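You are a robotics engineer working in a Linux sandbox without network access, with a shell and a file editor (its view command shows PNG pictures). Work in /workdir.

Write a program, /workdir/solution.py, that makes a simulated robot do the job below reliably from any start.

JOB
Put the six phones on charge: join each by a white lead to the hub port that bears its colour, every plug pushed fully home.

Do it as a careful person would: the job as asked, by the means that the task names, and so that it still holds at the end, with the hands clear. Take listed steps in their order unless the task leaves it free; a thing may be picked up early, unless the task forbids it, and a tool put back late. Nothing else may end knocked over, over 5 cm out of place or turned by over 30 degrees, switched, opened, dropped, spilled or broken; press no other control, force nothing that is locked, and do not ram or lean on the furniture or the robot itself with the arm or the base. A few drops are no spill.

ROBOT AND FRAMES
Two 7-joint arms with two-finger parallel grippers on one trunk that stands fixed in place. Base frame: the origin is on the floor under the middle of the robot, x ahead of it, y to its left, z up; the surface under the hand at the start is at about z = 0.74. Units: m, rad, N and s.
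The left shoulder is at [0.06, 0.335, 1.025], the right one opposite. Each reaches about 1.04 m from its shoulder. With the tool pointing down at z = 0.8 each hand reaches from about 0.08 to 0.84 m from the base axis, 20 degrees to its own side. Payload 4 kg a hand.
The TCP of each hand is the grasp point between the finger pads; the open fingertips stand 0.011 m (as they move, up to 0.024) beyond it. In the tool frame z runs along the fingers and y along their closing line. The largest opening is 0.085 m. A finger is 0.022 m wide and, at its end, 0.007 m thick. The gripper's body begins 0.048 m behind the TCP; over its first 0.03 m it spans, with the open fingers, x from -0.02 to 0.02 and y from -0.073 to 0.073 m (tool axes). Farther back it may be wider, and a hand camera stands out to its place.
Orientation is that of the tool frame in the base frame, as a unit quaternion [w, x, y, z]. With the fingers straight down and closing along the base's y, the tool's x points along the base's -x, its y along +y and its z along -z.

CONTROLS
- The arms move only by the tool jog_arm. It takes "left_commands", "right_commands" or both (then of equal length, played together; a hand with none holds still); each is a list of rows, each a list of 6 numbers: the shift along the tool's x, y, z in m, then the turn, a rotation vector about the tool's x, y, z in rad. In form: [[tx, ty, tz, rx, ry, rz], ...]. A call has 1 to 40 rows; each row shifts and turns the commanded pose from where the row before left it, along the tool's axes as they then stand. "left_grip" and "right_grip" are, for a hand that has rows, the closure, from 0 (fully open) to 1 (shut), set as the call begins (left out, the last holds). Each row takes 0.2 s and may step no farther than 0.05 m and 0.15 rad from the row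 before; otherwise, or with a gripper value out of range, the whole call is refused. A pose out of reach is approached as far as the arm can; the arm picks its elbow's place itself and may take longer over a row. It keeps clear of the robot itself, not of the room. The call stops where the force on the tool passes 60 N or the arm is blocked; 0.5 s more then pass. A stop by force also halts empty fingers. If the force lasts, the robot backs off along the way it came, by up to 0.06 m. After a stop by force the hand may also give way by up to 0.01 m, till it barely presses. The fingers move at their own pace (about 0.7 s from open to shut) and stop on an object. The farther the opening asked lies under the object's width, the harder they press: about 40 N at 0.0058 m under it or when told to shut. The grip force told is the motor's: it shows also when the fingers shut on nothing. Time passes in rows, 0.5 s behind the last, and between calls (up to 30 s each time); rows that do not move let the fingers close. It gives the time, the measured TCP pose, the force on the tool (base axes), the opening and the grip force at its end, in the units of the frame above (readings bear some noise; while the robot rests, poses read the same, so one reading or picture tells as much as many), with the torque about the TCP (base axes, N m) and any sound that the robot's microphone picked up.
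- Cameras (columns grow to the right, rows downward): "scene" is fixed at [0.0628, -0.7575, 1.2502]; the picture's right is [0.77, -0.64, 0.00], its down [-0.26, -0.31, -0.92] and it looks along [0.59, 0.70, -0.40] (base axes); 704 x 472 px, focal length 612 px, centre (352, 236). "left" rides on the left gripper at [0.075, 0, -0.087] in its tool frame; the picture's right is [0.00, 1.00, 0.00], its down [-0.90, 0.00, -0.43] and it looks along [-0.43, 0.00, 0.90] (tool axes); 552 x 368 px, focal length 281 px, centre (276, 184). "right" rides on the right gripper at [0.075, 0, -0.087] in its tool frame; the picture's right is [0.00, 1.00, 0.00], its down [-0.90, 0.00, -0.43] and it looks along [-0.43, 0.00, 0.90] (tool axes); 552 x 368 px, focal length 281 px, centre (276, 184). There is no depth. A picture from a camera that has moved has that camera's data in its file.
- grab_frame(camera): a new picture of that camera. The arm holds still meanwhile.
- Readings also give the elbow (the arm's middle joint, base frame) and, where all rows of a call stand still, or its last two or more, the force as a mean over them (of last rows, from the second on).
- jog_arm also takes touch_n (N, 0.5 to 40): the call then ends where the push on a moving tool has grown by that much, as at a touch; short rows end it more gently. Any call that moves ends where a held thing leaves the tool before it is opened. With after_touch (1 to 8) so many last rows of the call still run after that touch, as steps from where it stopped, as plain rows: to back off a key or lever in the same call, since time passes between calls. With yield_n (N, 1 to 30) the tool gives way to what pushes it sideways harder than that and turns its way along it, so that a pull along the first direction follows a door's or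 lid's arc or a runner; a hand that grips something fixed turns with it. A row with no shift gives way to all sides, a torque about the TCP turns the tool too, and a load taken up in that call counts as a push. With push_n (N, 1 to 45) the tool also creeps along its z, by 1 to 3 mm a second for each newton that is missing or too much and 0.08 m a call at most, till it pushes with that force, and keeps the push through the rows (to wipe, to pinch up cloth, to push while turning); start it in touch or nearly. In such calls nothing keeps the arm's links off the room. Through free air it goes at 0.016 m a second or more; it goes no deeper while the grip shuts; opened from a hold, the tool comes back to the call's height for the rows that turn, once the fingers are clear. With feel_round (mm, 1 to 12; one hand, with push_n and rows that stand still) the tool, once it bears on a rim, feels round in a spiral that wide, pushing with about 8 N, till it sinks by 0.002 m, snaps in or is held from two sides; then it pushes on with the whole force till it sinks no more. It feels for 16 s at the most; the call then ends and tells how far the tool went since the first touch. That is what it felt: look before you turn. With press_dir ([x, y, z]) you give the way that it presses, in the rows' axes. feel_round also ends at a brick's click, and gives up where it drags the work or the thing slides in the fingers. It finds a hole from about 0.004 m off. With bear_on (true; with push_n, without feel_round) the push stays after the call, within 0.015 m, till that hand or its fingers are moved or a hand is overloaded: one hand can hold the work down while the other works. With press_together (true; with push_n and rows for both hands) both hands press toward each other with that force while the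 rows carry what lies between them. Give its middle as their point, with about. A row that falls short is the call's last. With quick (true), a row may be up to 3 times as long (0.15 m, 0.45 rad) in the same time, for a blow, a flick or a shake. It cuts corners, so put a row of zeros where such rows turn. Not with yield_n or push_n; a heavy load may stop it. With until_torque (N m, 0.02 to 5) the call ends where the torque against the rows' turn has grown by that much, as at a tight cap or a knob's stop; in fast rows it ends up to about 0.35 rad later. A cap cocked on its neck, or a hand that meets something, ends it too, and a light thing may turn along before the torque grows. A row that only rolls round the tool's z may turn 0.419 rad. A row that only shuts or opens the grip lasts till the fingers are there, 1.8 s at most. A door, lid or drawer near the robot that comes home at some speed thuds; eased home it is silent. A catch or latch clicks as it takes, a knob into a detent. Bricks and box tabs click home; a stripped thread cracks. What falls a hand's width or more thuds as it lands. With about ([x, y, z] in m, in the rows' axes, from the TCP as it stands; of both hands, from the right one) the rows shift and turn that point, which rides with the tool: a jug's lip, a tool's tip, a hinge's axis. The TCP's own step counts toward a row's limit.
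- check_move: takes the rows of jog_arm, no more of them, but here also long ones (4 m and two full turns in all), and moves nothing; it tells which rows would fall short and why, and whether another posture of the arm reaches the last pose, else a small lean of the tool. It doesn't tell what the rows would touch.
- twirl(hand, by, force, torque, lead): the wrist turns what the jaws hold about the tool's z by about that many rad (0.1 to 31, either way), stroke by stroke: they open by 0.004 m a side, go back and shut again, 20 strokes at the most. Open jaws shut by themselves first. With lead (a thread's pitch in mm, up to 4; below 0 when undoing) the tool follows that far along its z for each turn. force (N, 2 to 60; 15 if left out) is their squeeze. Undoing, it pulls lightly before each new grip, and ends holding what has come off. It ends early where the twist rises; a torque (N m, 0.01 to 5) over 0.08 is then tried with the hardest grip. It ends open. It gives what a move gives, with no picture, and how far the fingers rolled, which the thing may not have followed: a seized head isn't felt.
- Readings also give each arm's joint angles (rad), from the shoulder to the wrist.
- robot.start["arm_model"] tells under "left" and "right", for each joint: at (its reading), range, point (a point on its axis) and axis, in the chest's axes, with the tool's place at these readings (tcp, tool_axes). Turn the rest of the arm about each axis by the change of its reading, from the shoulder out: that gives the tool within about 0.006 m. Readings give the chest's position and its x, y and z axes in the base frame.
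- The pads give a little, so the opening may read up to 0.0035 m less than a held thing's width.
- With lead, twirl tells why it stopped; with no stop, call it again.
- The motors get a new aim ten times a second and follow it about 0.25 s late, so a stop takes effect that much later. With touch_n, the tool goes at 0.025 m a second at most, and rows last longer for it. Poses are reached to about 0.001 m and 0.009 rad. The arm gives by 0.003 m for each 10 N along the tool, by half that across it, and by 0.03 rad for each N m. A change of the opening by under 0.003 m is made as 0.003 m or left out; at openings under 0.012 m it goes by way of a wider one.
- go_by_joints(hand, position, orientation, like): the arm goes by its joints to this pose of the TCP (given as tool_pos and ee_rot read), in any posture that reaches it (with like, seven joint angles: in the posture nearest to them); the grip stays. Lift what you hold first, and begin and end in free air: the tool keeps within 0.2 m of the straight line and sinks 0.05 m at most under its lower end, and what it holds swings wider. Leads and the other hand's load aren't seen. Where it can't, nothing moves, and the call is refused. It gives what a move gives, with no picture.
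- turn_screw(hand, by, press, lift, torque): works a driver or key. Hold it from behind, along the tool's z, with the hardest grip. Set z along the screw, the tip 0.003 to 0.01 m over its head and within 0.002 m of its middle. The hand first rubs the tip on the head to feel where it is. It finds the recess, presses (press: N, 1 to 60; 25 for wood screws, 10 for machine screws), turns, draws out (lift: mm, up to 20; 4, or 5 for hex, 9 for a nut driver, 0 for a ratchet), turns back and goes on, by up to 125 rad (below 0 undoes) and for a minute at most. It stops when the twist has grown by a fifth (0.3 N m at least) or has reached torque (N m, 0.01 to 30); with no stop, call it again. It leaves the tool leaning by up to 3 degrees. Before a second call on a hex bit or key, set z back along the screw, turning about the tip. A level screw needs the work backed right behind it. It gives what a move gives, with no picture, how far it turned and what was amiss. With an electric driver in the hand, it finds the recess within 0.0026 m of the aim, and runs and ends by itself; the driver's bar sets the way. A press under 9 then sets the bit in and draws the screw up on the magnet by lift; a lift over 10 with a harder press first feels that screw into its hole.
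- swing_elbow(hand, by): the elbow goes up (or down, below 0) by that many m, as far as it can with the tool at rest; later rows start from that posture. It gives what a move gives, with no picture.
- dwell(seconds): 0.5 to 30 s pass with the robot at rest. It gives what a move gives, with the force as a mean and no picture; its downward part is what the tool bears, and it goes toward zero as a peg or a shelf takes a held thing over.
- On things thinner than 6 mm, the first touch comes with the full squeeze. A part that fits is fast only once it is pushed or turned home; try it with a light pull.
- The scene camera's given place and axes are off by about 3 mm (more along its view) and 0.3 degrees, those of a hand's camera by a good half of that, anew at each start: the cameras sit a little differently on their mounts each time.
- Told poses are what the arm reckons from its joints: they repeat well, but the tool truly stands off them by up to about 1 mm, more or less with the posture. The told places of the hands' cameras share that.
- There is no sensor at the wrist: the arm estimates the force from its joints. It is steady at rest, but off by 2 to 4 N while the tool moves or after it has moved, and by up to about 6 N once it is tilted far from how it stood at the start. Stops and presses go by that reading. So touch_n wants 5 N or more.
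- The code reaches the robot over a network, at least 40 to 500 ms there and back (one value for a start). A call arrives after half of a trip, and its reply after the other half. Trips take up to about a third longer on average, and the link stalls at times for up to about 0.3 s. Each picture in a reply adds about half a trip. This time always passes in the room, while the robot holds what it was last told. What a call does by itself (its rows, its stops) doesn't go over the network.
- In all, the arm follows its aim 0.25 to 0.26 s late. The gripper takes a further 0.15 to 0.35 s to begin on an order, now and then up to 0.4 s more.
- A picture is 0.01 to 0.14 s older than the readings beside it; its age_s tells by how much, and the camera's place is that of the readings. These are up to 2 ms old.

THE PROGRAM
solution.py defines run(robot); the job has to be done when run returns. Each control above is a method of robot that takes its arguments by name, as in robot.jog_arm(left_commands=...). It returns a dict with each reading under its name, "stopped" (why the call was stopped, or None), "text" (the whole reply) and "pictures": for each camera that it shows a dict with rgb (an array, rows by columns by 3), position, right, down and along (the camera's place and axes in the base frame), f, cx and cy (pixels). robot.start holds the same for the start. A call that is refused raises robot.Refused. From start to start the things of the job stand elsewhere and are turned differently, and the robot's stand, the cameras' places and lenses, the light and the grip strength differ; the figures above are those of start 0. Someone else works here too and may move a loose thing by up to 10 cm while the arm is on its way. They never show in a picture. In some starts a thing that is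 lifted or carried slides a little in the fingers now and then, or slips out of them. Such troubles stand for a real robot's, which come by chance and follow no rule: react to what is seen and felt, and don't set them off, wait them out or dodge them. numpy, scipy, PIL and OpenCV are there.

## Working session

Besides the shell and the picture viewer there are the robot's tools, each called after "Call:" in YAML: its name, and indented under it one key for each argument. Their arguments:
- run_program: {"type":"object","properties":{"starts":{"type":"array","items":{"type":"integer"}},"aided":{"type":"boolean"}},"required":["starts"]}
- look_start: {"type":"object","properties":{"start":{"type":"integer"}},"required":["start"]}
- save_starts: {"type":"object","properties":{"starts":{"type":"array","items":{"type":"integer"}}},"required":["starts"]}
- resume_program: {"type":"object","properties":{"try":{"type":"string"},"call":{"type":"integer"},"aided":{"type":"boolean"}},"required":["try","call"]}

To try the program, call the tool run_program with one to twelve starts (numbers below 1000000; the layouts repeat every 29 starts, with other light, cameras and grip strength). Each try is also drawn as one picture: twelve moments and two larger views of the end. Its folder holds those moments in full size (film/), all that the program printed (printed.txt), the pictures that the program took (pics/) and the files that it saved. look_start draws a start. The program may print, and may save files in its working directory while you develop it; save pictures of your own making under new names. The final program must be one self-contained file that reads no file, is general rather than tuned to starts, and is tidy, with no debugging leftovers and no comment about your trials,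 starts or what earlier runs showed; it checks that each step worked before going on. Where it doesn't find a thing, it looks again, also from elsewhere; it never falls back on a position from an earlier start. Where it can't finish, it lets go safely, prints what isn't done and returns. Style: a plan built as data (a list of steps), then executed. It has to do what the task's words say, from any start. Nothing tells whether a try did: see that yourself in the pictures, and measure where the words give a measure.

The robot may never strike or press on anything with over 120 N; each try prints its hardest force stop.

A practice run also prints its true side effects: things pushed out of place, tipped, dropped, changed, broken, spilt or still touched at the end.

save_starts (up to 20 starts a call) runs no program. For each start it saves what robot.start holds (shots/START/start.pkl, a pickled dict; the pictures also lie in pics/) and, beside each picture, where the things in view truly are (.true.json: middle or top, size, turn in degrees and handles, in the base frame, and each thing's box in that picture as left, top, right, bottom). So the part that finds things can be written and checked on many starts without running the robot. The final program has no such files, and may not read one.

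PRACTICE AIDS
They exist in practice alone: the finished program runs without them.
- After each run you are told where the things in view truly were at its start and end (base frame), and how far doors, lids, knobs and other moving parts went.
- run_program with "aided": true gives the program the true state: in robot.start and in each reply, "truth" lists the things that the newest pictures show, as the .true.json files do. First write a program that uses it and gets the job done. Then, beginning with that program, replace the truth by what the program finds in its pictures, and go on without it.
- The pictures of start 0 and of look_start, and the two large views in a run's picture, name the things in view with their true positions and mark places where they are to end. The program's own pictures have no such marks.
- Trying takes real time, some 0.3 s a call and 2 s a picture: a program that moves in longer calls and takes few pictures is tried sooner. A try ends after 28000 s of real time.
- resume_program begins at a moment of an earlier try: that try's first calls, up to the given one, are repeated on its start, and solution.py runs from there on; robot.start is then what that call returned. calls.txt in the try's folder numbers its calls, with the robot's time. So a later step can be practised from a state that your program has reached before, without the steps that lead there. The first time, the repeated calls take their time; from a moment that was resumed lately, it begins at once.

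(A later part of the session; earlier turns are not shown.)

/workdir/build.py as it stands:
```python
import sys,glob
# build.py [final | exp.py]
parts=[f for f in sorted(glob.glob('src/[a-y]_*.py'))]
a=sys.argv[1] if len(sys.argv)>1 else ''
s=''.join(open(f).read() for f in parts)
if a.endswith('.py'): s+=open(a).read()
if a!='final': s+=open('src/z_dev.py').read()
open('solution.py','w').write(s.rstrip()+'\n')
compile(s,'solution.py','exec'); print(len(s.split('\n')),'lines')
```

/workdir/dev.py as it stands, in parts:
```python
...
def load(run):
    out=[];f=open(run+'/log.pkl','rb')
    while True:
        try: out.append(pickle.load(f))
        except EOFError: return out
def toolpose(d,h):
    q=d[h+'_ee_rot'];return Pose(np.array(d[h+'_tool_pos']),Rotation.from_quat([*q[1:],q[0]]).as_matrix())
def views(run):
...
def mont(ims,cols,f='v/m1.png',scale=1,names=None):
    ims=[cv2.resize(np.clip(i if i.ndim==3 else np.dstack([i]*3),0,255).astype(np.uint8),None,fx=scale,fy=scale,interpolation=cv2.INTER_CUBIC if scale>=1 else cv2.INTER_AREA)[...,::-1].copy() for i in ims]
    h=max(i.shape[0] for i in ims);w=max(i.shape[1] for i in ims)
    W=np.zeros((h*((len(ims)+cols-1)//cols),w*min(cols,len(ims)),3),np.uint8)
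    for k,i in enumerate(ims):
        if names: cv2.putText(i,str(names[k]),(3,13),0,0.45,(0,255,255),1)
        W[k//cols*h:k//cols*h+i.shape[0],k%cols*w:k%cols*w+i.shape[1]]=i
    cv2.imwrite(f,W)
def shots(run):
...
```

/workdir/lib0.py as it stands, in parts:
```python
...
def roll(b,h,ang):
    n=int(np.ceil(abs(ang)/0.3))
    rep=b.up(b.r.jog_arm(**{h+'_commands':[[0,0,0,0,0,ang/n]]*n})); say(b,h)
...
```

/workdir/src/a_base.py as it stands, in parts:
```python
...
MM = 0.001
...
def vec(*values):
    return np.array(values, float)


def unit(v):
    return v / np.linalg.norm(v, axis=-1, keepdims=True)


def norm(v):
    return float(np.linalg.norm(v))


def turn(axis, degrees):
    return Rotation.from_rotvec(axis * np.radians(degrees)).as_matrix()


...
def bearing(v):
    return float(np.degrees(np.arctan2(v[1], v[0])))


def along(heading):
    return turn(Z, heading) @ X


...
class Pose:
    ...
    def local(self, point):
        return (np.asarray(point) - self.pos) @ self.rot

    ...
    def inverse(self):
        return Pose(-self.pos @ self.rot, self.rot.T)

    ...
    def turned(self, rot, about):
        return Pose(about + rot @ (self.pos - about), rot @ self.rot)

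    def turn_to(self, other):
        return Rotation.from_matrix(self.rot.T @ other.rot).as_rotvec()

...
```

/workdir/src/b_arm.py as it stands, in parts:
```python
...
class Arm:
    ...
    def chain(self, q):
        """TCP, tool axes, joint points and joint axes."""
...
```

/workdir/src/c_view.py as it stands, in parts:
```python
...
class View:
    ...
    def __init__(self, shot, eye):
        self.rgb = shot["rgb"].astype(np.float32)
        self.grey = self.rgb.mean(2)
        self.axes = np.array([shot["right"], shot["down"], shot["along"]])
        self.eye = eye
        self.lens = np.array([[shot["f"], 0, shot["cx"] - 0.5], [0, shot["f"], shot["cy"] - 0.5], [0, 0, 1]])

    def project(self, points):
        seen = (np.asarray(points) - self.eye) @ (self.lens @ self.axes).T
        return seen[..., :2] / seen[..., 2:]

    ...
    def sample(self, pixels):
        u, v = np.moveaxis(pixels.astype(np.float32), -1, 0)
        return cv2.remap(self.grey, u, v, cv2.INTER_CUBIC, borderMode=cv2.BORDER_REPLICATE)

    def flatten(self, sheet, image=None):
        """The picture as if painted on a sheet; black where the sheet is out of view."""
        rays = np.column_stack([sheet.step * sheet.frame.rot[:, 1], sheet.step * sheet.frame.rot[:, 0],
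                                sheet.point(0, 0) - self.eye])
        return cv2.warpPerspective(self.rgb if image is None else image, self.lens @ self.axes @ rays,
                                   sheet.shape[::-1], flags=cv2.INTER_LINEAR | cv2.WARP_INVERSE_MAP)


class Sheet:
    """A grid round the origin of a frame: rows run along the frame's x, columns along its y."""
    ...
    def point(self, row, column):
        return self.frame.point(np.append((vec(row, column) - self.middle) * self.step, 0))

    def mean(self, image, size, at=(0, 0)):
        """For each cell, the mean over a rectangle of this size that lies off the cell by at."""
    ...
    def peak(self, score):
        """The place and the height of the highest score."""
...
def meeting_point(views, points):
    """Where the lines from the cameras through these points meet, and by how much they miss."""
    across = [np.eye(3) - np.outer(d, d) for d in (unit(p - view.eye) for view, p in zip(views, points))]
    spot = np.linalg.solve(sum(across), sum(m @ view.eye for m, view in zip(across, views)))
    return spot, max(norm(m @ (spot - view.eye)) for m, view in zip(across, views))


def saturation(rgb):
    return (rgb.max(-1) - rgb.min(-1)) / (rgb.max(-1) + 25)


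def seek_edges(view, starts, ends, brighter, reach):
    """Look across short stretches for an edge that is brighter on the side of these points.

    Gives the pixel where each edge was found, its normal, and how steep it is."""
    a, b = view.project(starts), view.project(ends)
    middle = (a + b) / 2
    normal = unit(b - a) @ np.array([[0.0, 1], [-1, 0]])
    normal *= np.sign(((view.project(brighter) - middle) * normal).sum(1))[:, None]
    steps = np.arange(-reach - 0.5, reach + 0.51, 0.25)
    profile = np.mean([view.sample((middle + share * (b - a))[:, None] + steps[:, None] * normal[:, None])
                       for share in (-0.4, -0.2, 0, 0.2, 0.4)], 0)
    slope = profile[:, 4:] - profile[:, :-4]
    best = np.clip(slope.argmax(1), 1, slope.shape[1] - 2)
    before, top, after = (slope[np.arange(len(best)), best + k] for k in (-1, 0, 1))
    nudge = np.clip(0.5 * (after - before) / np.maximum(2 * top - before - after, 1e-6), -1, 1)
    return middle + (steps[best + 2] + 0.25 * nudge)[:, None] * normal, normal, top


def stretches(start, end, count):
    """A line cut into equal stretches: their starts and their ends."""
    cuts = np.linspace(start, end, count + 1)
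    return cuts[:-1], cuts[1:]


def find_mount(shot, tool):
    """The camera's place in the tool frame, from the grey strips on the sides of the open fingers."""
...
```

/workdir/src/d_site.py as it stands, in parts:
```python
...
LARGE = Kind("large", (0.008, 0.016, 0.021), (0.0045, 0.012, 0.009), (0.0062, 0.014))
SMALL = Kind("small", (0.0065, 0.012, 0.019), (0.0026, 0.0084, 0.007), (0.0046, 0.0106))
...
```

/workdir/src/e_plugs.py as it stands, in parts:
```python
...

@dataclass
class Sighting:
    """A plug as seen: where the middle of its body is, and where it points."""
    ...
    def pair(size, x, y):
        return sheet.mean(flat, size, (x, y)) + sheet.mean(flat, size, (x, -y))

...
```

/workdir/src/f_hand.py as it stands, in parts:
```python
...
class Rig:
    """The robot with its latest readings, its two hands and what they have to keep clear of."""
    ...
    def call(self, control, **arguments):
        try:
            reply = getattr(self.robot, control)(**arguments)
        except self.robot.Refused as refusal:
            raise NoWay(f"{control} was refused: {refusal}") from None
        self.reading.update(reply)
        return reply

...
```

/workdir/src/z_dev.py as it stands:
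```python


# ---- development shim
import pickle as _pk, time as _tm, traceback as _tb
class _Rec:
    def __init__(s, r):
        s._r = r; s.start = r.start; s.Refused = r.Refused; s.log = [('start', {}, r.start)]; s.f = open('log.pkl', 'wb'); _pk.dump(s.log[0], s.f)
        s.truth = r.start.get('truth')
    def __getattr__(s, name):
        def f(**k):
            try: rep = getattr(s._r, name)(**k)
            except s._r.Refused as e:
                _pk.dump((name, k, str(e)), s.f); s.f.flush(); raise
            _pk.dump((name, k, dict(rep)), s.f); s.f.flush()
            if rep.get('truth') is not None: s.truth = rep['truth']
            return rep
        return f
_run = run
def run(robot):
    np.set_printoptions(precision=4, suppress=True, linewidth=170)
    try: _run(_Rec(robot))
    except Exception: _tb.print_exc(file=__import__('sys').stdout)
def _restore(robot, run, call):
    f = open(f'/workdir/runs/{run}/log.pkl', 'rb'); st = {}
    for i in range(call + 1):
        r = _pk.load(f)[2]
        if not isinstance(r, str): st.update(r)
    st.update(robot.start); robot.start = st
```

```bash
cd /workdir && head -3 runs/014_start1/printed.txt | cut -c1-520; python3 - <<'E'
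from dev import *
V=shots('runs/014_start1')
mont([v[2][130:265,216:336] for v in V],4,names=[v[0] for v in V],scale=3)
E
```

```text
(-2, 0) [-0.7  0.6 -0.4] [ 1.5 -0.8  3. ] | [-0.8  0.6 -0.5] [ 0.7 -0.6  4.9] | [-0.4  0.6 -0.4] [ 1.2 -0.9  4.8] | [-0.2  0.6 -0.4] [ 0.9 -0.6  4.9] | [ 1.   0.7 -0.8] [ 1.2 -0.9  5.4] | [ 1.3  0.4 -0.8] [ 1.6 -0.8  5.2] | [ 1.8  0.  -0.8] [ 1.4 -0.4  4.3] | [ 3.   0.2 -0.5] [-0.8  0.3  3.8] | [ 3.   0.1 -0.5] [-0.7  0.5  4. ] | [ 3.2  0.2 -0.5] [-3.6  0.2  5. ] | [ 3.2  0.2 -0.5] [-5.   0.5  5. ] | [ 3.3  0.2 -0.5] [-6.2  0.8  5.2] |
(-2, 0.6) [-0.4  1.1 -0.8] [-0.1 -0.3  3.1] | [-0.2  1.1 -0.8] [-0.2 -0.8  5.7] | [-0.3  1.1 -0.8] [-0.2 -0.6  5.6] | [ 0.4  1.2 -0.8] [-0.8  0.7  4.5] | [ 1.2  1.1 -0.5] [0.  0.7 4.8] | [ 2.   0.5 -0.5] [-0.1 -0.1  4.9] | [ 2.8  1.  -0.6] [-0.1  0.6  4.8] | [ 2.9  0.9 -0.5] [-1.4  1.2  4.8] | [ 3.2  1.  -0.5] [-2.5  0.7  5. ] | [ 3.2  1.  -0.5] [-2.7  0.8  5. ] | [ 3.3  1.  -0.5] [-4.2  0.9  5.3] | [ 3.3  1.  -0.5] [-5.3  1.2  5.4] |
```

View /workdir/v/m1.png

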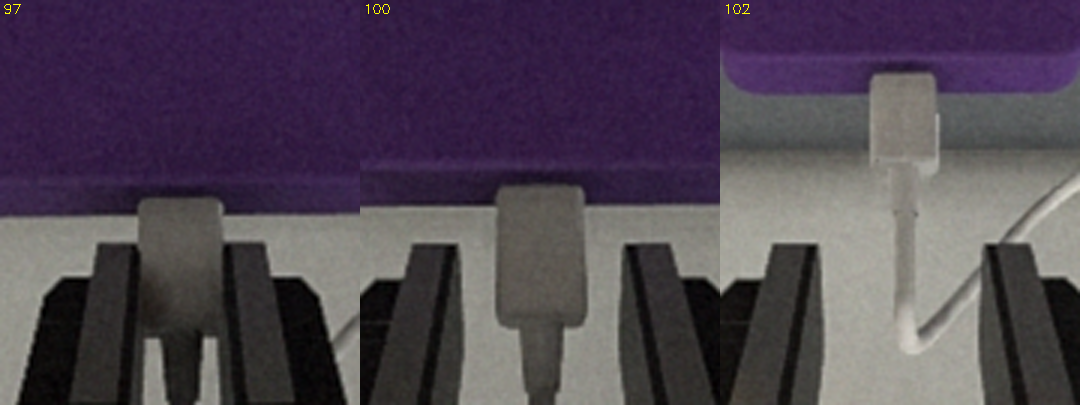

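```bash
cd /workdir && cat > exp3.py <<'E'
def run(robot):
    _restore(robot,'011_start0',37)
    rig=Rig(robot);h=rig.left
    q0=h.joints;q1=vec(-0.1489,0.2026,0.0071,1.8763,-0.6424,1.2452,-1.1448)
    def to(q,like=True):
        p,R=h.arm.chain(q[None])[:2];x,y,z,w=Rotation.from_matrix(R[0]).as_quat().tolist()
        try:
            t=rig.reading['t'];r=rig.call('go_by_joints',hand='left',position=p[0].tolist(),orientation=[w,x,y,z],**({'like':q.tolist()} if like else {}));print('ok',q.round(2),h.joints,round(r['t']-t,1));return True
        except NoWay as e: print(q.round(2),e)
    if to(q1): return
    for q in (q1+vec(.01,0,0,0,0,0,0),q1+vec(0,0,0,0,0,0,.4),q1+vec(0,0,0,0,0,0,.8),q1+vec(.3,0,.3,0,0,0,0),(q0+q1)/2):
        if to(q): break
    to(q1)
E
python3 build.py exp3.py
```

```text
1110 lines
```

Call:
resume_program:
  try: "011_start0"
  call: 37

```text
start 0: the program ran to its end; ended at 80 s after 4 calls; force stops 0; side effects: charge lead a is still touched; charge lead b is still touched; picture: runs/015_start0/film.png
truly, at the start (base frame, m): white charging lead middle [0.623, 0.325, 0.742]; large lead plug middle [0.748, 0.356, 0.744], turned -85.0 degrees; small lead plug middle [0.751, 0.314, 0.743], turned -85.0 degrees; white charging lead middle [0.611, 0.237, 0.742]; large lead plug middle [0.735, 0.205, 0.744], turned -114.0 degrees; small lead plug middle [0.718, 0.167, 0.743], turned -114.0 degrees; white charging lead middle [0.465, 0.127, 0.742]; large lead plug middle [0.585, 0.161, 0.744], turned -75.0 degrees; small lead plug middle [0.596, 0.12, 0.743], turned -75.0 degrees; white charging lead middle [0.64, -0.23, 0.744]; large lead plug middle [0.744, -0.152, 0.744], turned -89.0 degrees; small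 lead plug middle [0.744, -0.194, 0.743], turned -89.0 degrees; white charging lead middle [0.658, -0.397, 0.745]; large lead plug middle [0.784, -0.367, 0.744], turned -94.0 degrees; small lead plug middle [0.781, -0.409, 0.743], turned -94.0 degrees; white charging lead middle [0.585, -0.422, 0.742]
truly, at the end (base frame, m): white charging lead middle [0.623, 0.325, 0.742]; large lead plug middle [0.748, 0.356, 0.744], turned -85.0 degrees; small lead plug middle [0.751, 0.314, 0.743], turned -85.0 degrees; white charging lead middle [0.611, 0.237, 0.742]; large lead plug middle [0.735, 0.205, 0.744], turned -114.0 degrees; small lead plug middle [0.718, 0.167, 0.743], turned -114.0 degrees; white charging lead middle [0.399, 0.104, 0.919]; large lead plug middle [0.415, 0.196, 1.013], turned 0.0 degrees; small lead plug middle [0.414, -0.005, 0.811], turned 7.0 degrees; white charging lead middle [0.64, -0.23, 0.744]; large lead plug middle [0.744, -0.152, 0.744], turned -89.0 degrees; small lead plug middle [0.744, -0.194, 0.743], turned -89.0 degrees; white charging lead middle [0.658, -0.397, 0.745]; large lead plug middle [0.784, -0.367, 0.744], turned -94.0 degrees; small lead plug middle [0.781, -0.409, 0.743], turned -94.0 degrees; white charging lead middle [0.585, -0.422, 0.742]
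[-0.15  0.2   0.01  1.88 -0.64  1.25 -1.14] go_by_joints was refused: it found no way there; nothing moved
[-0.14  0.2   0.01  1.88 -0.64  1.25 -1.14] go_by_joints was refused: it found no way there; nothing moved
ok [-0.15  0.2   0.01  1.88 -0.64  1.25 -0.74] [-0.101  0.204  0.065  1.873 -0.649  1.258 -0.735] 8.9
ok [-0.15  0.2   0.01  1.88 -0.64  1.25 -1.14] [-0.11   0.201  0.054  1.88  -0.651  1.25  -1.138] 1.9
```

```bash
cd /workdir && cat >> src/e_plugs.py <<'E'
def hanging_spots(view, near, kind):
    """Where a picture seems to show a plug that hangs by its cord: score, the body's middle and its direction."""
    _, wide, long = kind.body
    shade = np.log(view.grey + 12) - 0.7 * saturation(view.rgb)
    heading = bearing(near - view.eye)
    spots = []
    for depth, slant in itertools.product((-0.05, -0.025, 0, 0.03, 0.06), range(-21, 22, 7)):
        rot = turn(Z, heading) @ turn(X, slant) @ turn(Y, 90)
        sheet = Sheet(Pose(near + depth * unit(near - view.eye), rot), 0.095, 0.085, MM)
        flat = view.flatten(sheet, shade)
        known = sheet.mean(view.flatten(sheet, np.ones_like(shade)), (0.05, 0.03)) > 0.97

        def step(size, inside, outside):
            return np.tanh((sheet.mean(flat, size, inside) - sheet.mean(flat, size, outside)) / 0.2)

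        sides = [step((long - 0.002, 0.003), (0, s * (wide / 2 - 0.002)), (0, s * (wide / 2 + 0.003))) for s in (1, -1)]
        neck = [step((0.02, 0.002), (-long / 2 - 0.016, 0), (-long / 2 - 0.016, s * 0.0055)) for s in (1, -1)]
        shoulders = [step((0.003, 0.003), (0.001 - long / 2, s * (wide / 2 - 0.0015)),
                          (-0.005 - long / 2, s * (wide / 2 - 0.0015))) for s in (1, -1)]
        end = step((0.004, wide - 0.003), (long / 2 - 0.002, 0), (long / 2 + 0.006, 0))
        score = known * (2 * np.minimum(*sides) + np.minimum(*neck) + np.minimum(*shoulders) + end) / 5
        for _ in range(3):
            place, height = sheet.peak(score)
            cv2.circle(score, tuple(int(k) for k in np.unravel_index(score.argmax(), sheet.shape)[::-1]), 12, 0, -1)
            spots.append((height, place, rot[:, 0]))
    spots.sort(key=lambda spot: -spot[0])
    kept = []
    for spot in spots:
        if spot[0] > 0.2 and all(norm(view.project(spot[1]) - view.project(other[1])) > 8 for other in kept):
            kept.append(spot)
    return kept[:5]


def plug_outline(kind, eye):
    """Stretches of a plug's outline as seen from a point: starts, ends and outward normals, all in its own frame."""
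    half = vec(*kind.body) / 2 - ROUNDING
    middle = vec(0, 0, -kind.body[2] / 2)
    lines = []
    for axis, a, b in itertools.product(range(3), (1, -1), (1, -1)):
        way, one, two = np.roll(np.eye(3), -axis, 0)
        edge = middle + half * (a * one + b * two)
        normal = unit(np.cross(way, eye - edge))
        normal *= np.sign(normal @ (a * one))
        if normal @ (b * two) > 0:
            starts, ends = stretches(edge - half * way, edge + half * way, (2, 5, 6)[axis])
            lines += [(start, end, normal, ROUNDING, ROUNDING) for start, end in zip(starts, ends)
                      if axis == 2 or edge[2] > middle[2] or abs(np.cross(Z, unit(eye)) @ (start + end)) > 0.007]
    for side in (1, -1):
        normal = side * unit(np.cross(Z, eye))
        radii = np.linspace(*SLEEVE_RADII, 3)
        starts, ends = stretches(-(kind.body[2] + 0.003) * Z, -(kind.body[2] + 0.01) * Z, 2)
        lines += zip(starts, ends, [normal] * 2, radii, radii[1:])
    starts, ends, normals, first, last = (np.array(part) for part in zip(*lines))
    return starts + first[:, None] * normals, ends + last[:, None] * normals, normals


def fit_plug(views, kind, guess, reaches=(4, 3, 2, 1.5), freedom=(20, 20, 20, 20, 20, 20)):
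    """The pose of a plug whose outline fits all pictures, as it was in the last one, and the share of it that shows.

    The freedom tells by how many mm and degrees the guess may be off, along and about the plug's axes."""
    def moved(change, k):
        sway = change[6 + 3 * k:9 + 3 * k] if k < len(views) - 1 else 0
        rot = Rotation.from_rotvec(np.radians(change[3:6])).as_matrix()
        return guess * Pose((change[:3] + sway) * MM + middle - rot @ middle, rot)

    def misses(change):
        gaps = [weight * ((view.project(moved(change, k).point(points)) - pixels) * normals).sum(1)
                for k, (view, (points, pixels, normals, weight)) in enumerate(zip(views, edges))]
        return np.concatenate(gaps + [0.3 * change / spread])

    middle = vec(0, 0, -kind.body[2] / 2)
    spread = np.concatenate([freedom, np.full(3 * len(views) - 3, 1.0)])
    change = np.zeros(len(spread))
    for reach in reaches:
        edges = []
        for k, view in enumerate(views):
            pose = moved(change, k)
            starts, ends, outward = plug_outline(kind, pose.local(view.eye))
            pixels, normals, steep = seek_edges(view, pose.point(starts), pose.point(ends),
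                                                pose.point(starts - 2 * MM * outward), reach)
            edges.append(((starts + ends) / 2, pixels, normals, np.clip(steep / 10, 0, 1)))
        change = least_squares(misses, change, loss="cauchy", f_scale=reach / 4, max_nfev=12).x
    weights = np.concatenate([edge[3] for edge in edges])
    near = np.exp(-(misses(change)[:len(weights)] / np.maximum(weights, 0.01) / 0.6) ** 2)
    return moved(change, len(views) - 1), float((weights * near).mean())


def hanging_plug(views, near, kind):
    """The pose of a plug that hangs near a place, from two pictures; its x points back toward the last camera."""
    pairs = []
    for spots in itertools.product(*(hanging_spots(view, near, kind) for view in views)):
        scores, places, ways = zip(*spots)
        place, miss = meeting_point(views, places)
        if miss < 0.004 and (np.abs(place - near) < (0.09, 0.09, 0.05)).all():
            way = unit(np.cross(*(np.cross(place - view.eye, way) for view, way in zip(views, ways))))
            pairs.append((sum(scores) - 50 * miss, place, unit(Z * -0.5 - way * np.sign(way[2]))))
    fits = []
    for _, place, way in sorted(pairs, key=lambda pair: -pair[0])[:2]:
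        for yaw in (0, 30, -30, 60, -60, 90):
            wide = unit(np.cross(way, -along(bearing(near - views[-1].eye) + yaw)))
            guess = Pose(place + kind.body[2] / 2 * way, np.column_stack([np.cross(wide, way), wide, way]))
            fits.append(fit_plug(views, kind, guess))
    plug, share = max(fits, key=lambda fit: fit[1], default=(None, 0))
    if share < 0.45:
        return None
    return plug if plug.local(views[-1].eye)[0] > 0 else plug * Pose(np.zeros(3), turn(Z, 180))


E
python3 - <<'E'
s=open('/workdir/src/e_plugs.py').read()
s=s.replace('''@dataclass
class Sighting:''','''ROUNDING = 1.2 * MM                     # of a plug's edges
SLEEVE_RADII = 2.7 * MM, 2.2 * MM       # of the sleeve behind its body


@dataclass
class Sighting:''')
open('/workdir/src/e_plugs.py','w').write(s)
E
cat >> dev.py <<'E'
def draw(view,kind,pose,half=45,scale=3,tip=True):
    c=view.project(pose.point([0,0,-.011])).round().astype(int)
    M=np.float32([[scale,0,-(c[0]-half)*scale],[0,scale,-(c[1]-half)*scale]])
    im=cv2.warpAffine(np.clip(view.rgb,0,255).astype(np.uint8),M,(2*half*scale,)*2,flags=cv2.INTER_CUBIC)
    a,b,n=plug_outline(kind,pose.local(view.eye));P=(a+b)/2
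    t,w,l=kind.tip
    for p in view.project(pose.point(P))@M[:,:2].T+M[:,2]: cv2.circle(im,tuple((p*16).astype(int)),16,(255,0,0),-1,cv2.LINE_AA,4)
    for p in view.project(pose.point([[t/2,w/2,l],[t/2,-w/2,l]]))@M[:,:2].T+M[:,2]: cv2.circle(im,tuple((p*16).astype(int)),16,(0,255,0),-1,cv2.LINE_AA,4)
    return im
def angles(p):
    "yaw of the wide axis, pitch, roll"
    d=p.rot.T@-Z
    return np.round([bearing(-p.rot[:,0]),np.degrees(np.arcsin(d[0])),np.degrees(np.arcsin(d[1]))],1)
E
cat > t10.py <<'E'
from dev import *
ims=[]
for run,first,kind in (('011_start0',29,SMALL),('011_start1',30,SMALL),('011_start1',48,LARGE)):
    V=[v for v in views('runs/'+run) if v[0]>=first][:5]
    T=[[x for x in v[4] if x['name'].startswith(kind.name) and .76<x['centre'][2]<.9] for v in V]
    near=np.array(T[1][0]['centre'])+vec(.02,-.02,0)
    t=time.time();p=hanging_plug([v[2] for v in V[:2]],near,kind);print(round(time.time()-t,1),'s',[[round(s[0],2) for s in hanging_spots(v[2],near,kind)] for v in V[:2]])
    print('  truth',[(t[0]['centre'],t[0]['yaw'],t[0]['tilt']) for t in T if t])
    for n in (2,3,4):
        p,share=fit_plug([v[2] for v in V[:n]],kind,p,(6,3,2,1.5));print('  ',n,p.point([0,0,-.011]),angles(p),round(share,2))
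        ims+=[draw(V[n-1][2],kind,p)] if n>2 else [draw(v[2],kind,p) for v in V[:2]]
mont(ims,4)
E
python3 t10.py
```

```text
0.3 s [[0.94, 0.93, 0.92, 0.91, 0.9], [0.86, 0.82, 0.82, 0.81, 0.81]]
  truth [([0.404, -0.024, 0.814], 8.0, 12), ([0.416, -0.008, 0.813], 6.0, 9), ([0.418, -0.006, 0.813], 6.0, 8), ([0.418, -0.005, 0.812], 6.0, 8), ([0.414, -0.005, 0.811], 7.0, 2)]Traceback (most recent call last):
  File "/workdir/t10.py", line 10, in <module>
    p,share=fit_plug([v[2] for v in V[:n]],kind,p,(6,3,2,1.5));print('  ',n,p.point([0,0,-.011]),angles(p),round(share,2))
            ~~~~~~~~^^^^^^^^^^^^^^^^^^^^^^^^^^^^^^^^^^^^^^^^^^
  File "<string>", line 769, in fit_plug
  File "<string>", line 756, in moved
TypeError: unsupported operand type(s) for *: 'NoneType' and 'Pose'
```

View /workdir/v/m1.png

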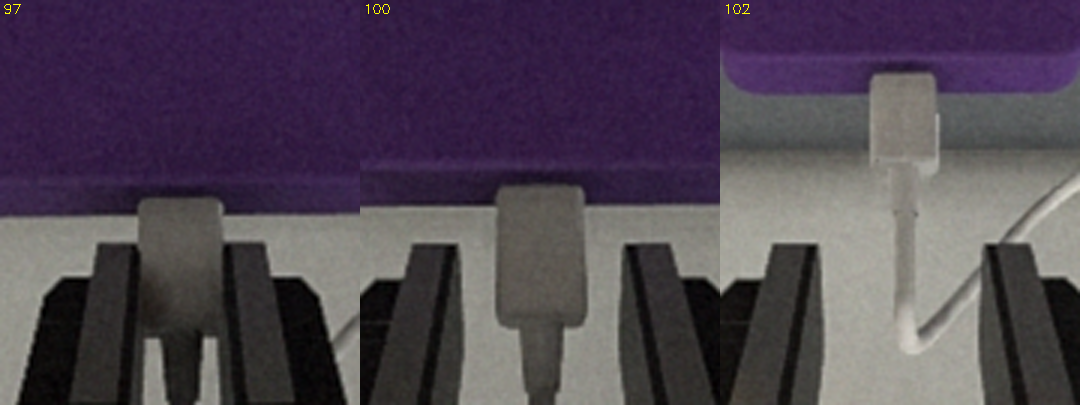

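```bash
cd /workdir && cat > t11.py <<'E'
from dev import *
ims=[]
for run,first,kind in (('011_start0',29,SMALL),('011_start1',30,SMALL),('011_start1',48,LARGE)):
    V=[v for v in views('runs/'+run) if v[0]>=first][:2]
    for v in V:
        near=np.array([x for x in v[4] if x['name'].startswith(kind.name) and .76<x['centre'][2]<.9][0]['centre'])+vec(.02,-.02,0)
        im=v[2].rgb.astype(np.uint8).copy()
        for s,p,w in hanging_spots(v[2],near,kind):
            a,b=v[2].project([p,p+.02*w]).astype(int);cv2.line(im,tuple(a),tuple(b),(255,0,0),1);cv2.putText(im,'%.2f'%s,tuple(a+[8,0]),0,.4,(0,255,0),1)
        ims.append(im[60:330,130:430])
mont(ims,3,scale=1.3)
E
python3 t11.py
```

```text
(no output)
```

View /workdir/v/m1.png

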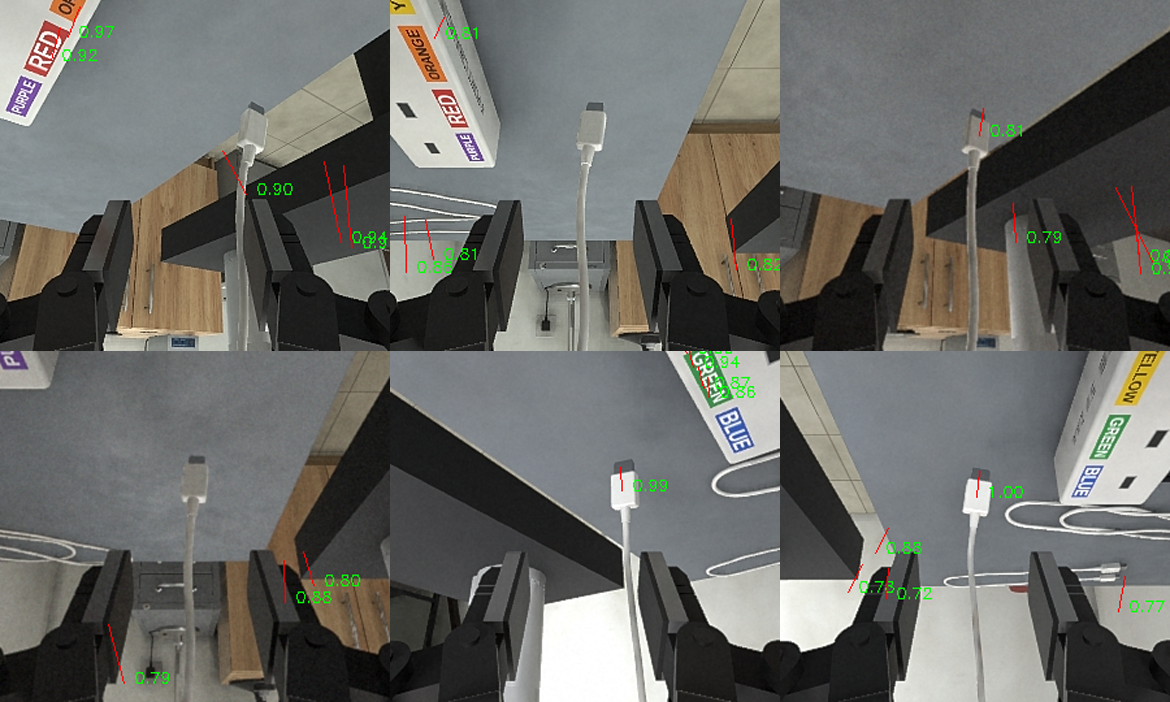

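```bash
cd /workdir && python3 - <<'E'
s=open('src/c_view.py').read()
s=s.replace('''        self.grey = self.rgb.mean(2)
''','''        self.grey = self.rgb @ np.float32([0.5, 0.35, 0.15])
''')
s=s.replace('''        return cv2.remap(self.grey, u, v, cv2.INTER_CUBIC''','''        return cv2.remap(self.rgb, u, v, cv2.INTER_CUBIC''')
a=s.index("def seek_edges");b=s.index("def stretches")
s=s[:a]+'''def seek_edges(view, starts, ends, brighter, reach, trust=1.0):
    """Look across short stretches for an edge that, with this much trust, is brighter on the side of these points.

    Gives the pixel where each edge was found, its normal, and how steep it is."""
    a, b = view.project(starts), view.project(ends)
    middle = (a + b) / 2
    normal = unit(b - a) @ np.array([[0.0, 1], [-1, 0]])
    normal *= np.sign(((view.project(brighter) - middle) * normal).sum(1))[:, None]
    steps = np.arange(-reach - 0.75, reach + 0.76, 0.25)
    profile = np.mean([view.sample((middle + share * (b - a))[:, None] + steps[:, None] * normal[:, None])
                       for share in (-0.4, -0.2, 0, 0.2, 0.4)], 0)
    change = profile[:, 6:] - profile[:, :-6]
    slope = np.sqrt((change ** 2).mean(2)) * np.where(change.sum(2) > 0, 1, 1 - np.reshape(trust, (-1, 1)))
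    before, top, after = slope[:, :-2], slope[:, 1:-1], slope[:, 2:]
    crests = top * ((top >= before) & (top >= after))
    best = (np.sqrt(crests) * np.exp(-0.5 * (steps[4:-4] / reach) ** 2)).argmax(1)
    before, top, after, crest = (part[np.arange(len(best)), best] for part in (before, top, after, crests))
    nudge = np.clip(0.5 * (after - before) / np.maximum(2 * top - before - after, 1e-6), -1, 1)
    return middle + (steps[best + 4] + 0.25 * nudge)[:, None] * normal, normal, crest


'''+s[b:]
open('src/c_view.py','w').write(s)

s=open('src/e_plugs.py').read()
s=s[:s.index("def hanging_spots")]+'''def hanging_spots(view, near, kind):
    """Where a picture seems to show a plug that hangs by its cord: score, the body's middle and its direction."""
    _, wide, long = kind.body
    shade = np.log(view.grey + 12)
    spots = []
    for depth, slant in itertools.product((-0.045, -0.015, 0.015, 0.05), range(-24, 25, 8)):
        rot = turn(Z, bearing(near - view.eye)) @ turn(X, slant) @ turn(Y, 90)
        sheet = Sheet(Pose(near + depth * unit(near - view.eye), rot), 0.13, 0.105, MM)
        flat, colour = view.flatten(sheet, shade), view.flatten(sheet, saturation(view.rgb))

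        def pair(size, x, y):
            return np.array([sheet.mean(flat, size, (x, side * y)) for side in (1, -1)])

        def rise(inside, outside):
            return np.tanh((inside - outside) / 0.15)

        flanks = pair((long, 0.003), 0, wide / 2 + 0.0035)
        sides = rise(pair((long - 0.002, 0.003), 0, wide / 2 - 0.002), flanks)
        neck = rise(sheet.mean(flat, (0.02, 0.002), (-long / 2 - 0.02, 0)), pair((0.02, 0.002), -long / 2 - 0.02, 0.006))
        shoulders = rise(pair((0.003, 0.003), -long / 2, wide / 2 - 0.002),
                         pair((0.004, 0.003), -long / 2 - 0.009, wide / 2 - 0.001))
        end = rise(sheet.mean(flat, (0.004, wide - 0.003), (long / 2 - 0.001, 0)),
                   sheet.mean(flat, (0.006, wide), (long / 2 + 0.009, 0)))
        score = ((2 * sides.min(0) + neck.min(0) + shoulders.min(0) + end) / 5
                 - 0.5 * np.abs(flanks[0] - flanks[1]) - 3 * np.maximum(sheet.mean(colour, (long, wide + 0.01)) - 0.2, 0))
        score *= sheet.mean((flat > 0).astype(np.float32), (0.02, 0.02)) > 0.99
        score[:45], score[-25:], score[:, :15], score[:, -15:] = 0, 0, 0, 0
        for _ in range(3):
            place, height = sheet.peak(score)
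            cv2.circle(score, tuple(int(k) for k in np.unravel_index(score.argmax(), sheet.shape)[::-1]), 14, 0, -1)
            spots.append((height, place, rot[:, 0]))
    spots.sort(key=lambda spot: -spot[0])
    kept = []
    for spot in spots:
        if spot[0] > 0.2 and all(norm(view.project(spot[1]) - view.project(other[1])) > 10 for other in kept):
            kept.append(spot)
    return kept[:5]


def plug_outline(kind, eye):
    """Stretches of a plug's outline as seen from a point, in its own frame: starts, ends, outward normals,
    and whether each belongs to the white part."""
    lines = []
    for size, length, rounding in ((kind.body, -kind.body[2], ROUNDING), (kind.tip, kind.tip[2], ROUNDING / 3)):
        half, white = vec(*size) / 2 - rounding, length < 0
        for axis, a, b in itertools.product(range(3), (1, -1), (1, -1)):
            way, one, two = np.roll(np.eye(3), -axis, 0)
            edge = length / 2 * Z + half * (a * one + b * two)
            normal = unit(np.cross(way, eye - edge))
            normal *= np.sign(normal @ (a * one))
            if normal @ (b * two) <= 0:
                continue
            count = int(np.ceil(size[axis] / 0.0033))
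            for start, end in zip(*stretches(edge - half * way, edge + half * way, count)):
                rear = axis < 2 and edge[2] < length / 2
                by_sleeve = rear and abs(unit(np.cross(Z, eye)) @ (start + end)) < 0.007
                under_body = not white and (rear or start[2] < 0.002)
                if not (by_sleeve or under_body):
                    lines.append((start + rounding * normal, end + rounding * normal, normal, white))
    for normal in np.outer((1, -1), unit(np.cross(Z, eye))):
        ends = (radius * normal - (kind.body[2] + back) * Z for radius, back in zip(SLEEVE_RADII, (0.004, 0.01)))
        lines += [(start, end, normal, True) for start, end in zip(*stretches(*ends, 2))]
    return [np.array(part) for part in zip(*lines)]


def fit_plug(views, kind, guesses, freedom, trust, reaches=(4, 2.5, 1.5)):
    """The pose of a plug whose outline fits all pictures, as it was in the last one, and the share that shows.

    Guesses are its poses in the pictures, and freedom tells by how many mm and degrees they may be off, along and
    about the plug's axes. Trust tells how sure it is that the plug is brighter than what lies behind it."""
    def moved(change, k):
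        sway = change[6 + 3 * k:9 + 3 * k] if k < len(views) - 1 else 0
        rot = Rotation.from_rotvec(np.radians(change[3:6])).as_matrix()
        return guesses[k] * Pose((change[:3] + sway) * MM + middle - rot @ middle, rot)

    def misses(change):
        gaps = [weight * ((view.project(moved(change, k).point(points)) - pixels) * normals).sum(1)
                for k, (view, (points, pixels, normals, weight)) in enumerate(zip(views, edges))]
        return np.concatenate(gaps + [0.3 * change / spread])

    middle = vec(0, 0, -kind.body[2] / 2)
    spread = np.concatenate([freedom, np.full(3 * len(views) - 3, 0.7)])
    change = np.zeros(len(spread))
    for reach in reaches:
        edges = []
        for k, view in enumerate(views):
            pose = moved(change, k)
            starts, ends, outward, white = plug_outline(kind, pose.local(view.eye))
            pixels, normals, steep = seek_edges(view, pose.point(starts), pose.point(ends),
                                                pose.point(starts - 2 * MM * outward), reach, trust * white)
            edges.append(((starts + ends) / 2, pixels, normals, np.clip((steep - 3) / 10, 0.01, 1)))
        change = least_squares(misses, change, loss="cauchy", f_scale=reach / 4, max_nfev=8).x
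    weights = np.concatenate([edge[3] for edge in edges])
    near = np.exp(-(misses(change)[:len(weights)] / weights / 0.8) ** 2)
    return moved(change, len(views) - 1), float((weights * near).mean())


def hanging_plug(views, near, kind):
    """The pose of a plug that hangs near a place, from two pictures; its x points back toward the last camera."""
    pairs = []
    for spots in itertools.product(*(hanging_spots(view, near, kind) for view in views)):
        scores, places, ways = zip(*spots)
        place, miss = meeting_point(views, places)
        if miss < 0.004 and (np.abs(place - near) < (0.09, 0.09, 0.05)).all():
            way = unit(np.cross(*(np.cross(place - view.eye, way) for view, way in zip(views, ways))))
            pairs.append((sum(scores) - 50 * miss, place, unit(-0.5 * Z - way * np.sign(way[2]))))
    fits = []
    for _, place, way in sorted(pairs, key=lambda pair: -pair[0])[:2]:
        for yaw in (0, 30, -30, 60, -60, 90):
            wide = unit(np.cross(way, -along(bearing(near - views[-1].eye) + yaw)))
            guess = Pose(place + kind.body[2] / 2 * way, np.column_stack([np.cross(wide, way), wide, way]))
            fits.append(fit_plug(views, kind, [guess] * 2, [20] * 6, 0.8))
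    plug, share = max(fits, key=lambda fit: fit[1], default=(None, 0))
    print('   fits', [round(f[1], 2) for f in fits])
    if share < 0.4:
        return None
    return plug if plug.local(views[-1].eye)[0] > 0 else plug * Pose(np.zeros(3), turn(Z, 180))


def held_plug(view, tool, kind, last):
    """The pose in the tool frame of a plug between the fingers, which may have slid from where it was; and the
    share of it that shows."""
    fits = []
    for slide, pitch in ((0, 0), (2.5, 0), (-2.5, 0), (5, 0), (-5, 0), (0, 15), (0, -15)):
        guess = tool * last.turned(turn(Y, pitch), last.point([0, 0, -0.012])) * Pose(slide * MM * Z, np.eye(3))
        plug, share = fit_plug([view], kind, [guess], (0.7, 0.3, 2, 0.5, 2, 0.5), 0.3, (3, 2, 1.5))
        fits.append((tool.inverse() * plug, share + 0.04 * (not fits)))
    return max(fits, key=lambda fit: fit[1])


'''
open('src/e_plugs.py','w').write(s)
E
sed -i 's/a,b,n=plug_outline/a,b,n,_=plug_outline/' dev.py
cat > t10.py <<'E'
from dev import *
ims=[]
for run,first,kind in (('011_start1',30,SMALL),('011_start1',48,LARGE)):
    V=[v for v in views('runs/'+run) if v[0]>=first][:5]
    T=[[x for x in v[4] if x['name'].startswith(kind.name) and .76<x['centre'][2]<.9] for v in V]
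    near=np.array(T[1][0]['centre'])+vec(.02,-.02,0)
    t=time.time();p=hanging_plug([v[2] for v in V[:2]],near,kind);print(round(time.time()-t,1),'s',[[round(s[0],2) for s in hanging_spots(v[2],near,kind)] for v in V[:2]])
    print('  truth',[(t[0]['centre'],t[0]['yaw'],t[0]['tilt']) for t in T if t])
    for n in (2,3,4):
        p,share=fit_plug([v[2] for v in V[:n]],kind,[p]*n,[20]*6,.8);print('  ',n,p.point([0,0,-.011]),angles(p),round(share,2))
        ims+=[draw(V[n-1][2],kind,p)] if n>2 else [draw(v[2],kind,p) for v in V[:2]]
    tool=toolpose(V[4][3],V[4][1]);g=tool.inverse()*p;z=unit(g.rot[:,2]*[1,0,1]);g=Pose(g.pos*[1,0,1],np.column_stack([np.cross(Y,z),Y,z]))
    t=time.time();h,share=held_plug(V[4][2],tool,kind,g);print('  held',g.pos*1e3,h.pos*1e3,np.degrees(g.turn_to(h)),share,time.time()-t);ims.append(draw(V[4][2],kind,tool*h))
    if kind is SMALL:
        for v in views('runs/'+run)[-4:]:
            tool=toolpose(v[3],v[1]);k,share=held_plug(v[2],tool,kind,h);print('  held',k.pos*1e3,np.degrees(h.turn_to(k)),share,k.point([.0013,0,.007])*1e3);ims.append(draw(v[2],kind,tool*k))
        ims.append(ims[-1]*0)
mont(ims,5)
E
python3 t10.py; python3 - <<'E'
import sys;sys.path.insert(0,'/workdir')
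from dev import *
for s in (0,1,2,3):
    d=pickle.load(open(f'/workdir/shots/{s}/start.pkl','rb'));print([find_mount(d['pictures'][h],toolpose(d,h))*1e3 for h in('left','right')])
E
```

```text
   fits []
1.4 s [[0.97, 0.95, 0.93, 0.78, 0.77], [0.81, 0.73, 0.73, 0.71, 0.7]]
  truth [([0.319, 0.119, 0.811], 5.0, 5), ([0.319, 0.119, 0.811], 5.0, 5), ([0.319, 0.119, 0.811], 5.0, 5), ([0.319, 0.118, 0.811], 5.0, 5), ([0.32, 0.118, 0.81], 5.0, 0)]
[array([ 76.1398,  -1.4056, -89.412 ]), array([ 75.8328,   0.7217, -86.0517])]
[array([ 77.2552,  -1.5918, -87.4964]), array([ 74.3993,  -0.302 , -84.338 ])]
[array([ 73.1624,   0.0701, -84.8606]), array([ 74.1088,   0.7759, -84.6035])]
[array([ 74.    ,  -0.5601, -85.8271]), array([ 74.9321,   1.4462, -84.5138])]Traceback (most recent call last):
  File "/workdir/t10.py", line 10, in <module>
    p,share=fit_plug([v[2] for v in V[:n]],kind,[p]*n,[20]*6,.8);print('  ',n,p.point([0,0,-.011]),angles(p),round(share,2))
            ~~~~~~~~^^^^^^^^^^^^^^^^^^^^^^^^^^^^^^^^^^^^^^^^^^^^
  File "<string>", line 782, in fit_plug
  File "<string>", line 769, in moved
TypeError: unsupported operand type(s) for *: 'NoneType' and 'Pose'
```

View /workdir/v/m1.png

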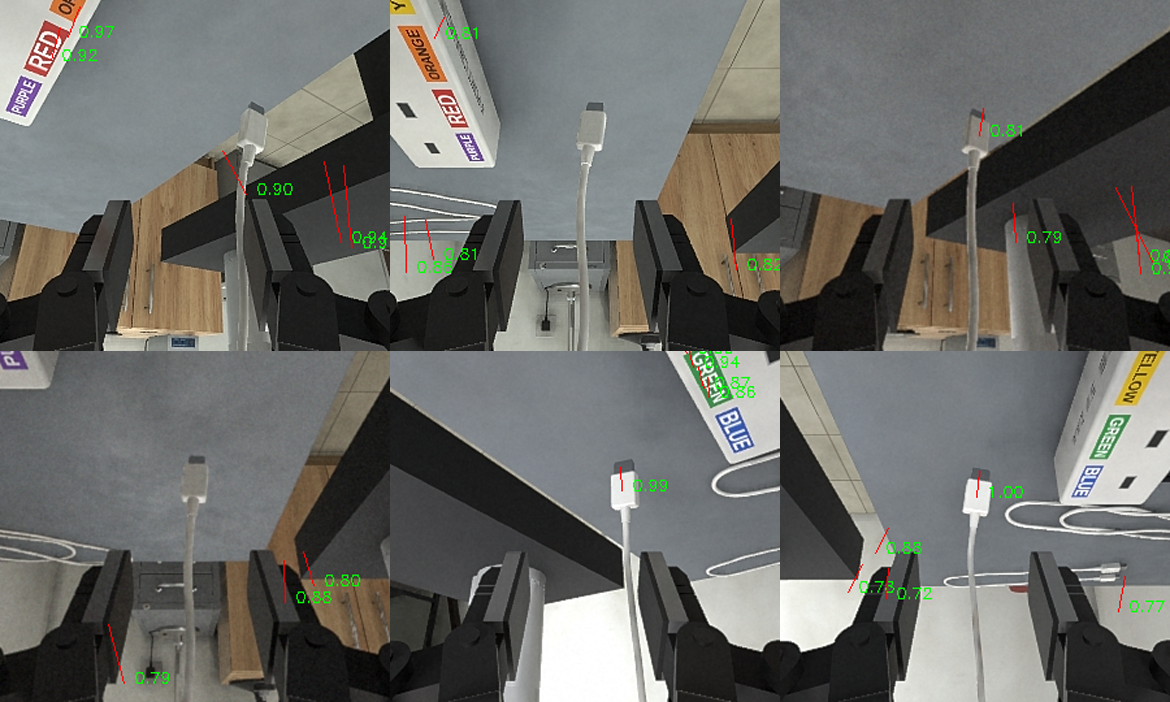

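```bash
cd /workdir && cat > /tmp/d6.py <<'E'
import sys;sys.path.insert(0,'/workdir')
from dev import *
V=[v for v in views('/workdir/runs/011_start1') if v[0]>=30][:2]
ims=[]
for v in V:
    near=vec(.339,.099,.811);view=v[2]
    print('true px',view.project(vec(.319,.119,.811)))
    for s,p,w in hanging_spots(view,near,SMALL):
        print(round(s,2),view.project(p).round(),p,w)
        sh=Sheet(Pose(p,np.column_stack([w,unit(np.cross(along(bearing(near-view.eye)),-w)),Z])),.045,.025,MM);ims.append(view.flatten(sh))
mont(ims,10,scale=2,f='/workdir/v/m1.png')
E
python3 /tmp/d6.py
```

```text
true px [281.1948 166.6913]
0.97 [409. 271.] [0.2782 0.0716 0.8811] [-0.1149 -0.0785 -0.9903]
0.95 [507. 283.] [0.2984 0.0286 0.8953] [ 0.1149  0.0785 -0.9903]
0.93 [407. 259.] [0.3005 0.0585 0.8818] [ 0.3358  0.2295 -0.9135]
0.78 [510. 303.] [0.2996 0.0294 0.9011] [-0.1149 -0.0785 -0.9903]
0.77 [278. 168.] [0.3142 0.1295 0.8044] [-0.  0. -1.]
true px [280.3653 163.1567]
0.81 [ 49. 286.] [0.3913 0.0567 0.8971] [-0.1382  0.0166 -0.9903]
0.73 [142. 270.] [0.3864 0.1053 0.8817] [ 0.1382 -0.0166 -0.9903]
0.73 [393. 238.] [0.2776 0.0703 0.8775] [ 0.  0. -1.]
0.71 [447. 260.] [0.2584 0.0726 0.8855] [-0.1382  0.0166 -0.9903]
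0.7 [154.  78.] [0.4078 0.1028 0.7496] [-0.4038  0.0485 -0.9135]
```

View /workdir/v/m1.png

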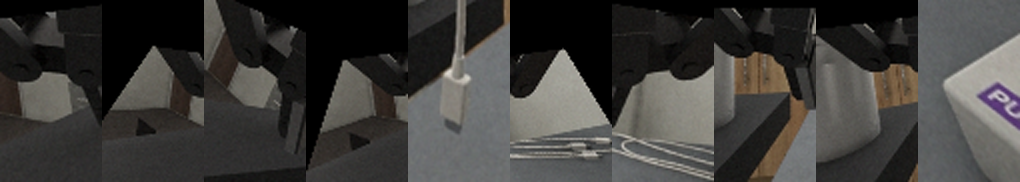

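```bash
cd /workdir && python3 - <<'E'
s=open('src/e_plugs.py').read()
a=s.index("        def rise(inside");b=s.index("        for _ in range(3):\n            place, height")
s=s[:a]+'''        inside = [pair((long - 0.002, 0.003), 0, wide / 2 - 0.002), pair((0.003, 0.003), -long / 2, wide / 2 - 0.002),
                  pair((0.02, 0.002), -long / 2 - 0.02, 0), pair((0.004, 0.004), long / 2 - 0.001, 0.002)]
        outside = [pair((long, 0.003), 0, wide / 2 + 0.0035), pair((0.004, 0.003), -long / 2 - 0.009, wide / 2 - 0.001),
                   pair((0.02, 0.002), -long / 2 - 0.02, 0.006), pair((0.006, 0.006), long / 2 + 0.009, 0.003)]
        rises = np.tanh(np.subtract(inside, outside).min(1) / 0.15)
        score = (np.tensordot([0.4, 0.2, 0.2, 0.2], rises, 1) - 0.8 * np.std(outside, (0, 1))
                 - 3 * np.maximum(sheet.mean(colour, (long, wide + 0.01)) - 0.2, 0))
        score[:45], score[-25:], score[:, :15], score[:, -15:] = 0, 0, 0, 0
'''+s[b:]
s=s.replace("0.13, 0.105, MM)","0.12, 0.1, MM)")
open('src/e_plugs.py','w').write(s)
E
python3 t10.py
```

```text
   fits [0.26, 0.27, 0.23, 0.27, 0.3, 0.24, 0.6, 0.61, 0.57, 0.55, 0.35, 0.44]
1.7 s [[0.58, 0.57, 0.54, 0.48, 0.47], [0.61, 0.55, 0.51, 0.51, 0.5]]
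  truth [([0.319, 0.119, 0.811], 5.0, 5), ([0.319, 0.119, 0.811], 5.0, 5), ([0.319, 0.119, 0.811], 5.0, 5), ([0.319, 0.118, 0.811], 5.0, 5), ([0.32, 0.118, 0.81], 5.0, 0)]
   2 [0.3197 0.1158 0.8128] [97.7  0.6 -4.8] 0.64
   3 [0.32   0.1107 0.8151] [92.1  6.4 -4.4] 0.61
   4 [0.3201 0.1123 0.8131] [92.7  7.4 -4.5] 0.53
  held [15.8846  0.     22.1081] [12.4712 -0.1128 30.2143] [0.1446 2.0252 0.0831] 0.797228956737932 0.08976364135742188
  held [12.4649 -0.174  29.5062] [ 0.0552  0.7257 -0.0539] 0.7859340484574694 [17.1212 -0.1974 34.8921]
  held [13.9489 -0.0722 28.2082] [-0.12    0.4509 -0.0292] 0.8432749172831938 [18.5793 -0.0736 33.6164]
  held [12.5265 -0.2148 29.5995] [-0.0393  0.4255  0.0632] 0.8416400750674876 [17.1545 -0.224  35.0098]
  held [12.4316 -0.4809 29.8828] [-0.0684 -0.7494 -0.0136] 0.8405256968913749 [16.9477 -0.4885 35.3869]
   fits [0.95, 0.72, 0.67, 0.47, 0.94, 0.74, 0.42, 0.33, 0.41, 0.4, 0.38, 0.39]
1.7 s [[0.98, 0.72, 0.55, 0.5, 0.5], [0.98, 0.68, 0.59, 0.58, 0.58]]
  truth [([0.326, -0.161, 0.79], 172.0, 13), ([0.326, -0.161, 0.79], 172.0, 13), ([0.326, -0.161, 0.79], 172.0, 13), ([0.326, -0.161, 0.79], 172.0, 13), ([0.327, -0.161, 0.79], 172.0, 12)]
   2 [ 0.3262 -0.16    0.7905] [-93.7 -11.   -7.2] 0.94
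   3 [ 0.3259 -0.1604  0.7905] [-97.7 -11.2  -6.2] 0.92
   4 [ 0.3259 -0.1607  0.7898] [-94.6 -10.9  -7. ] 0.87
  held [14.3276  0.     25.6676] [13.6598 -0.1539 27.1471] [ 0.3636 16.0036 -0.1244] 0.7990271813071036 0.09380054473876953
```

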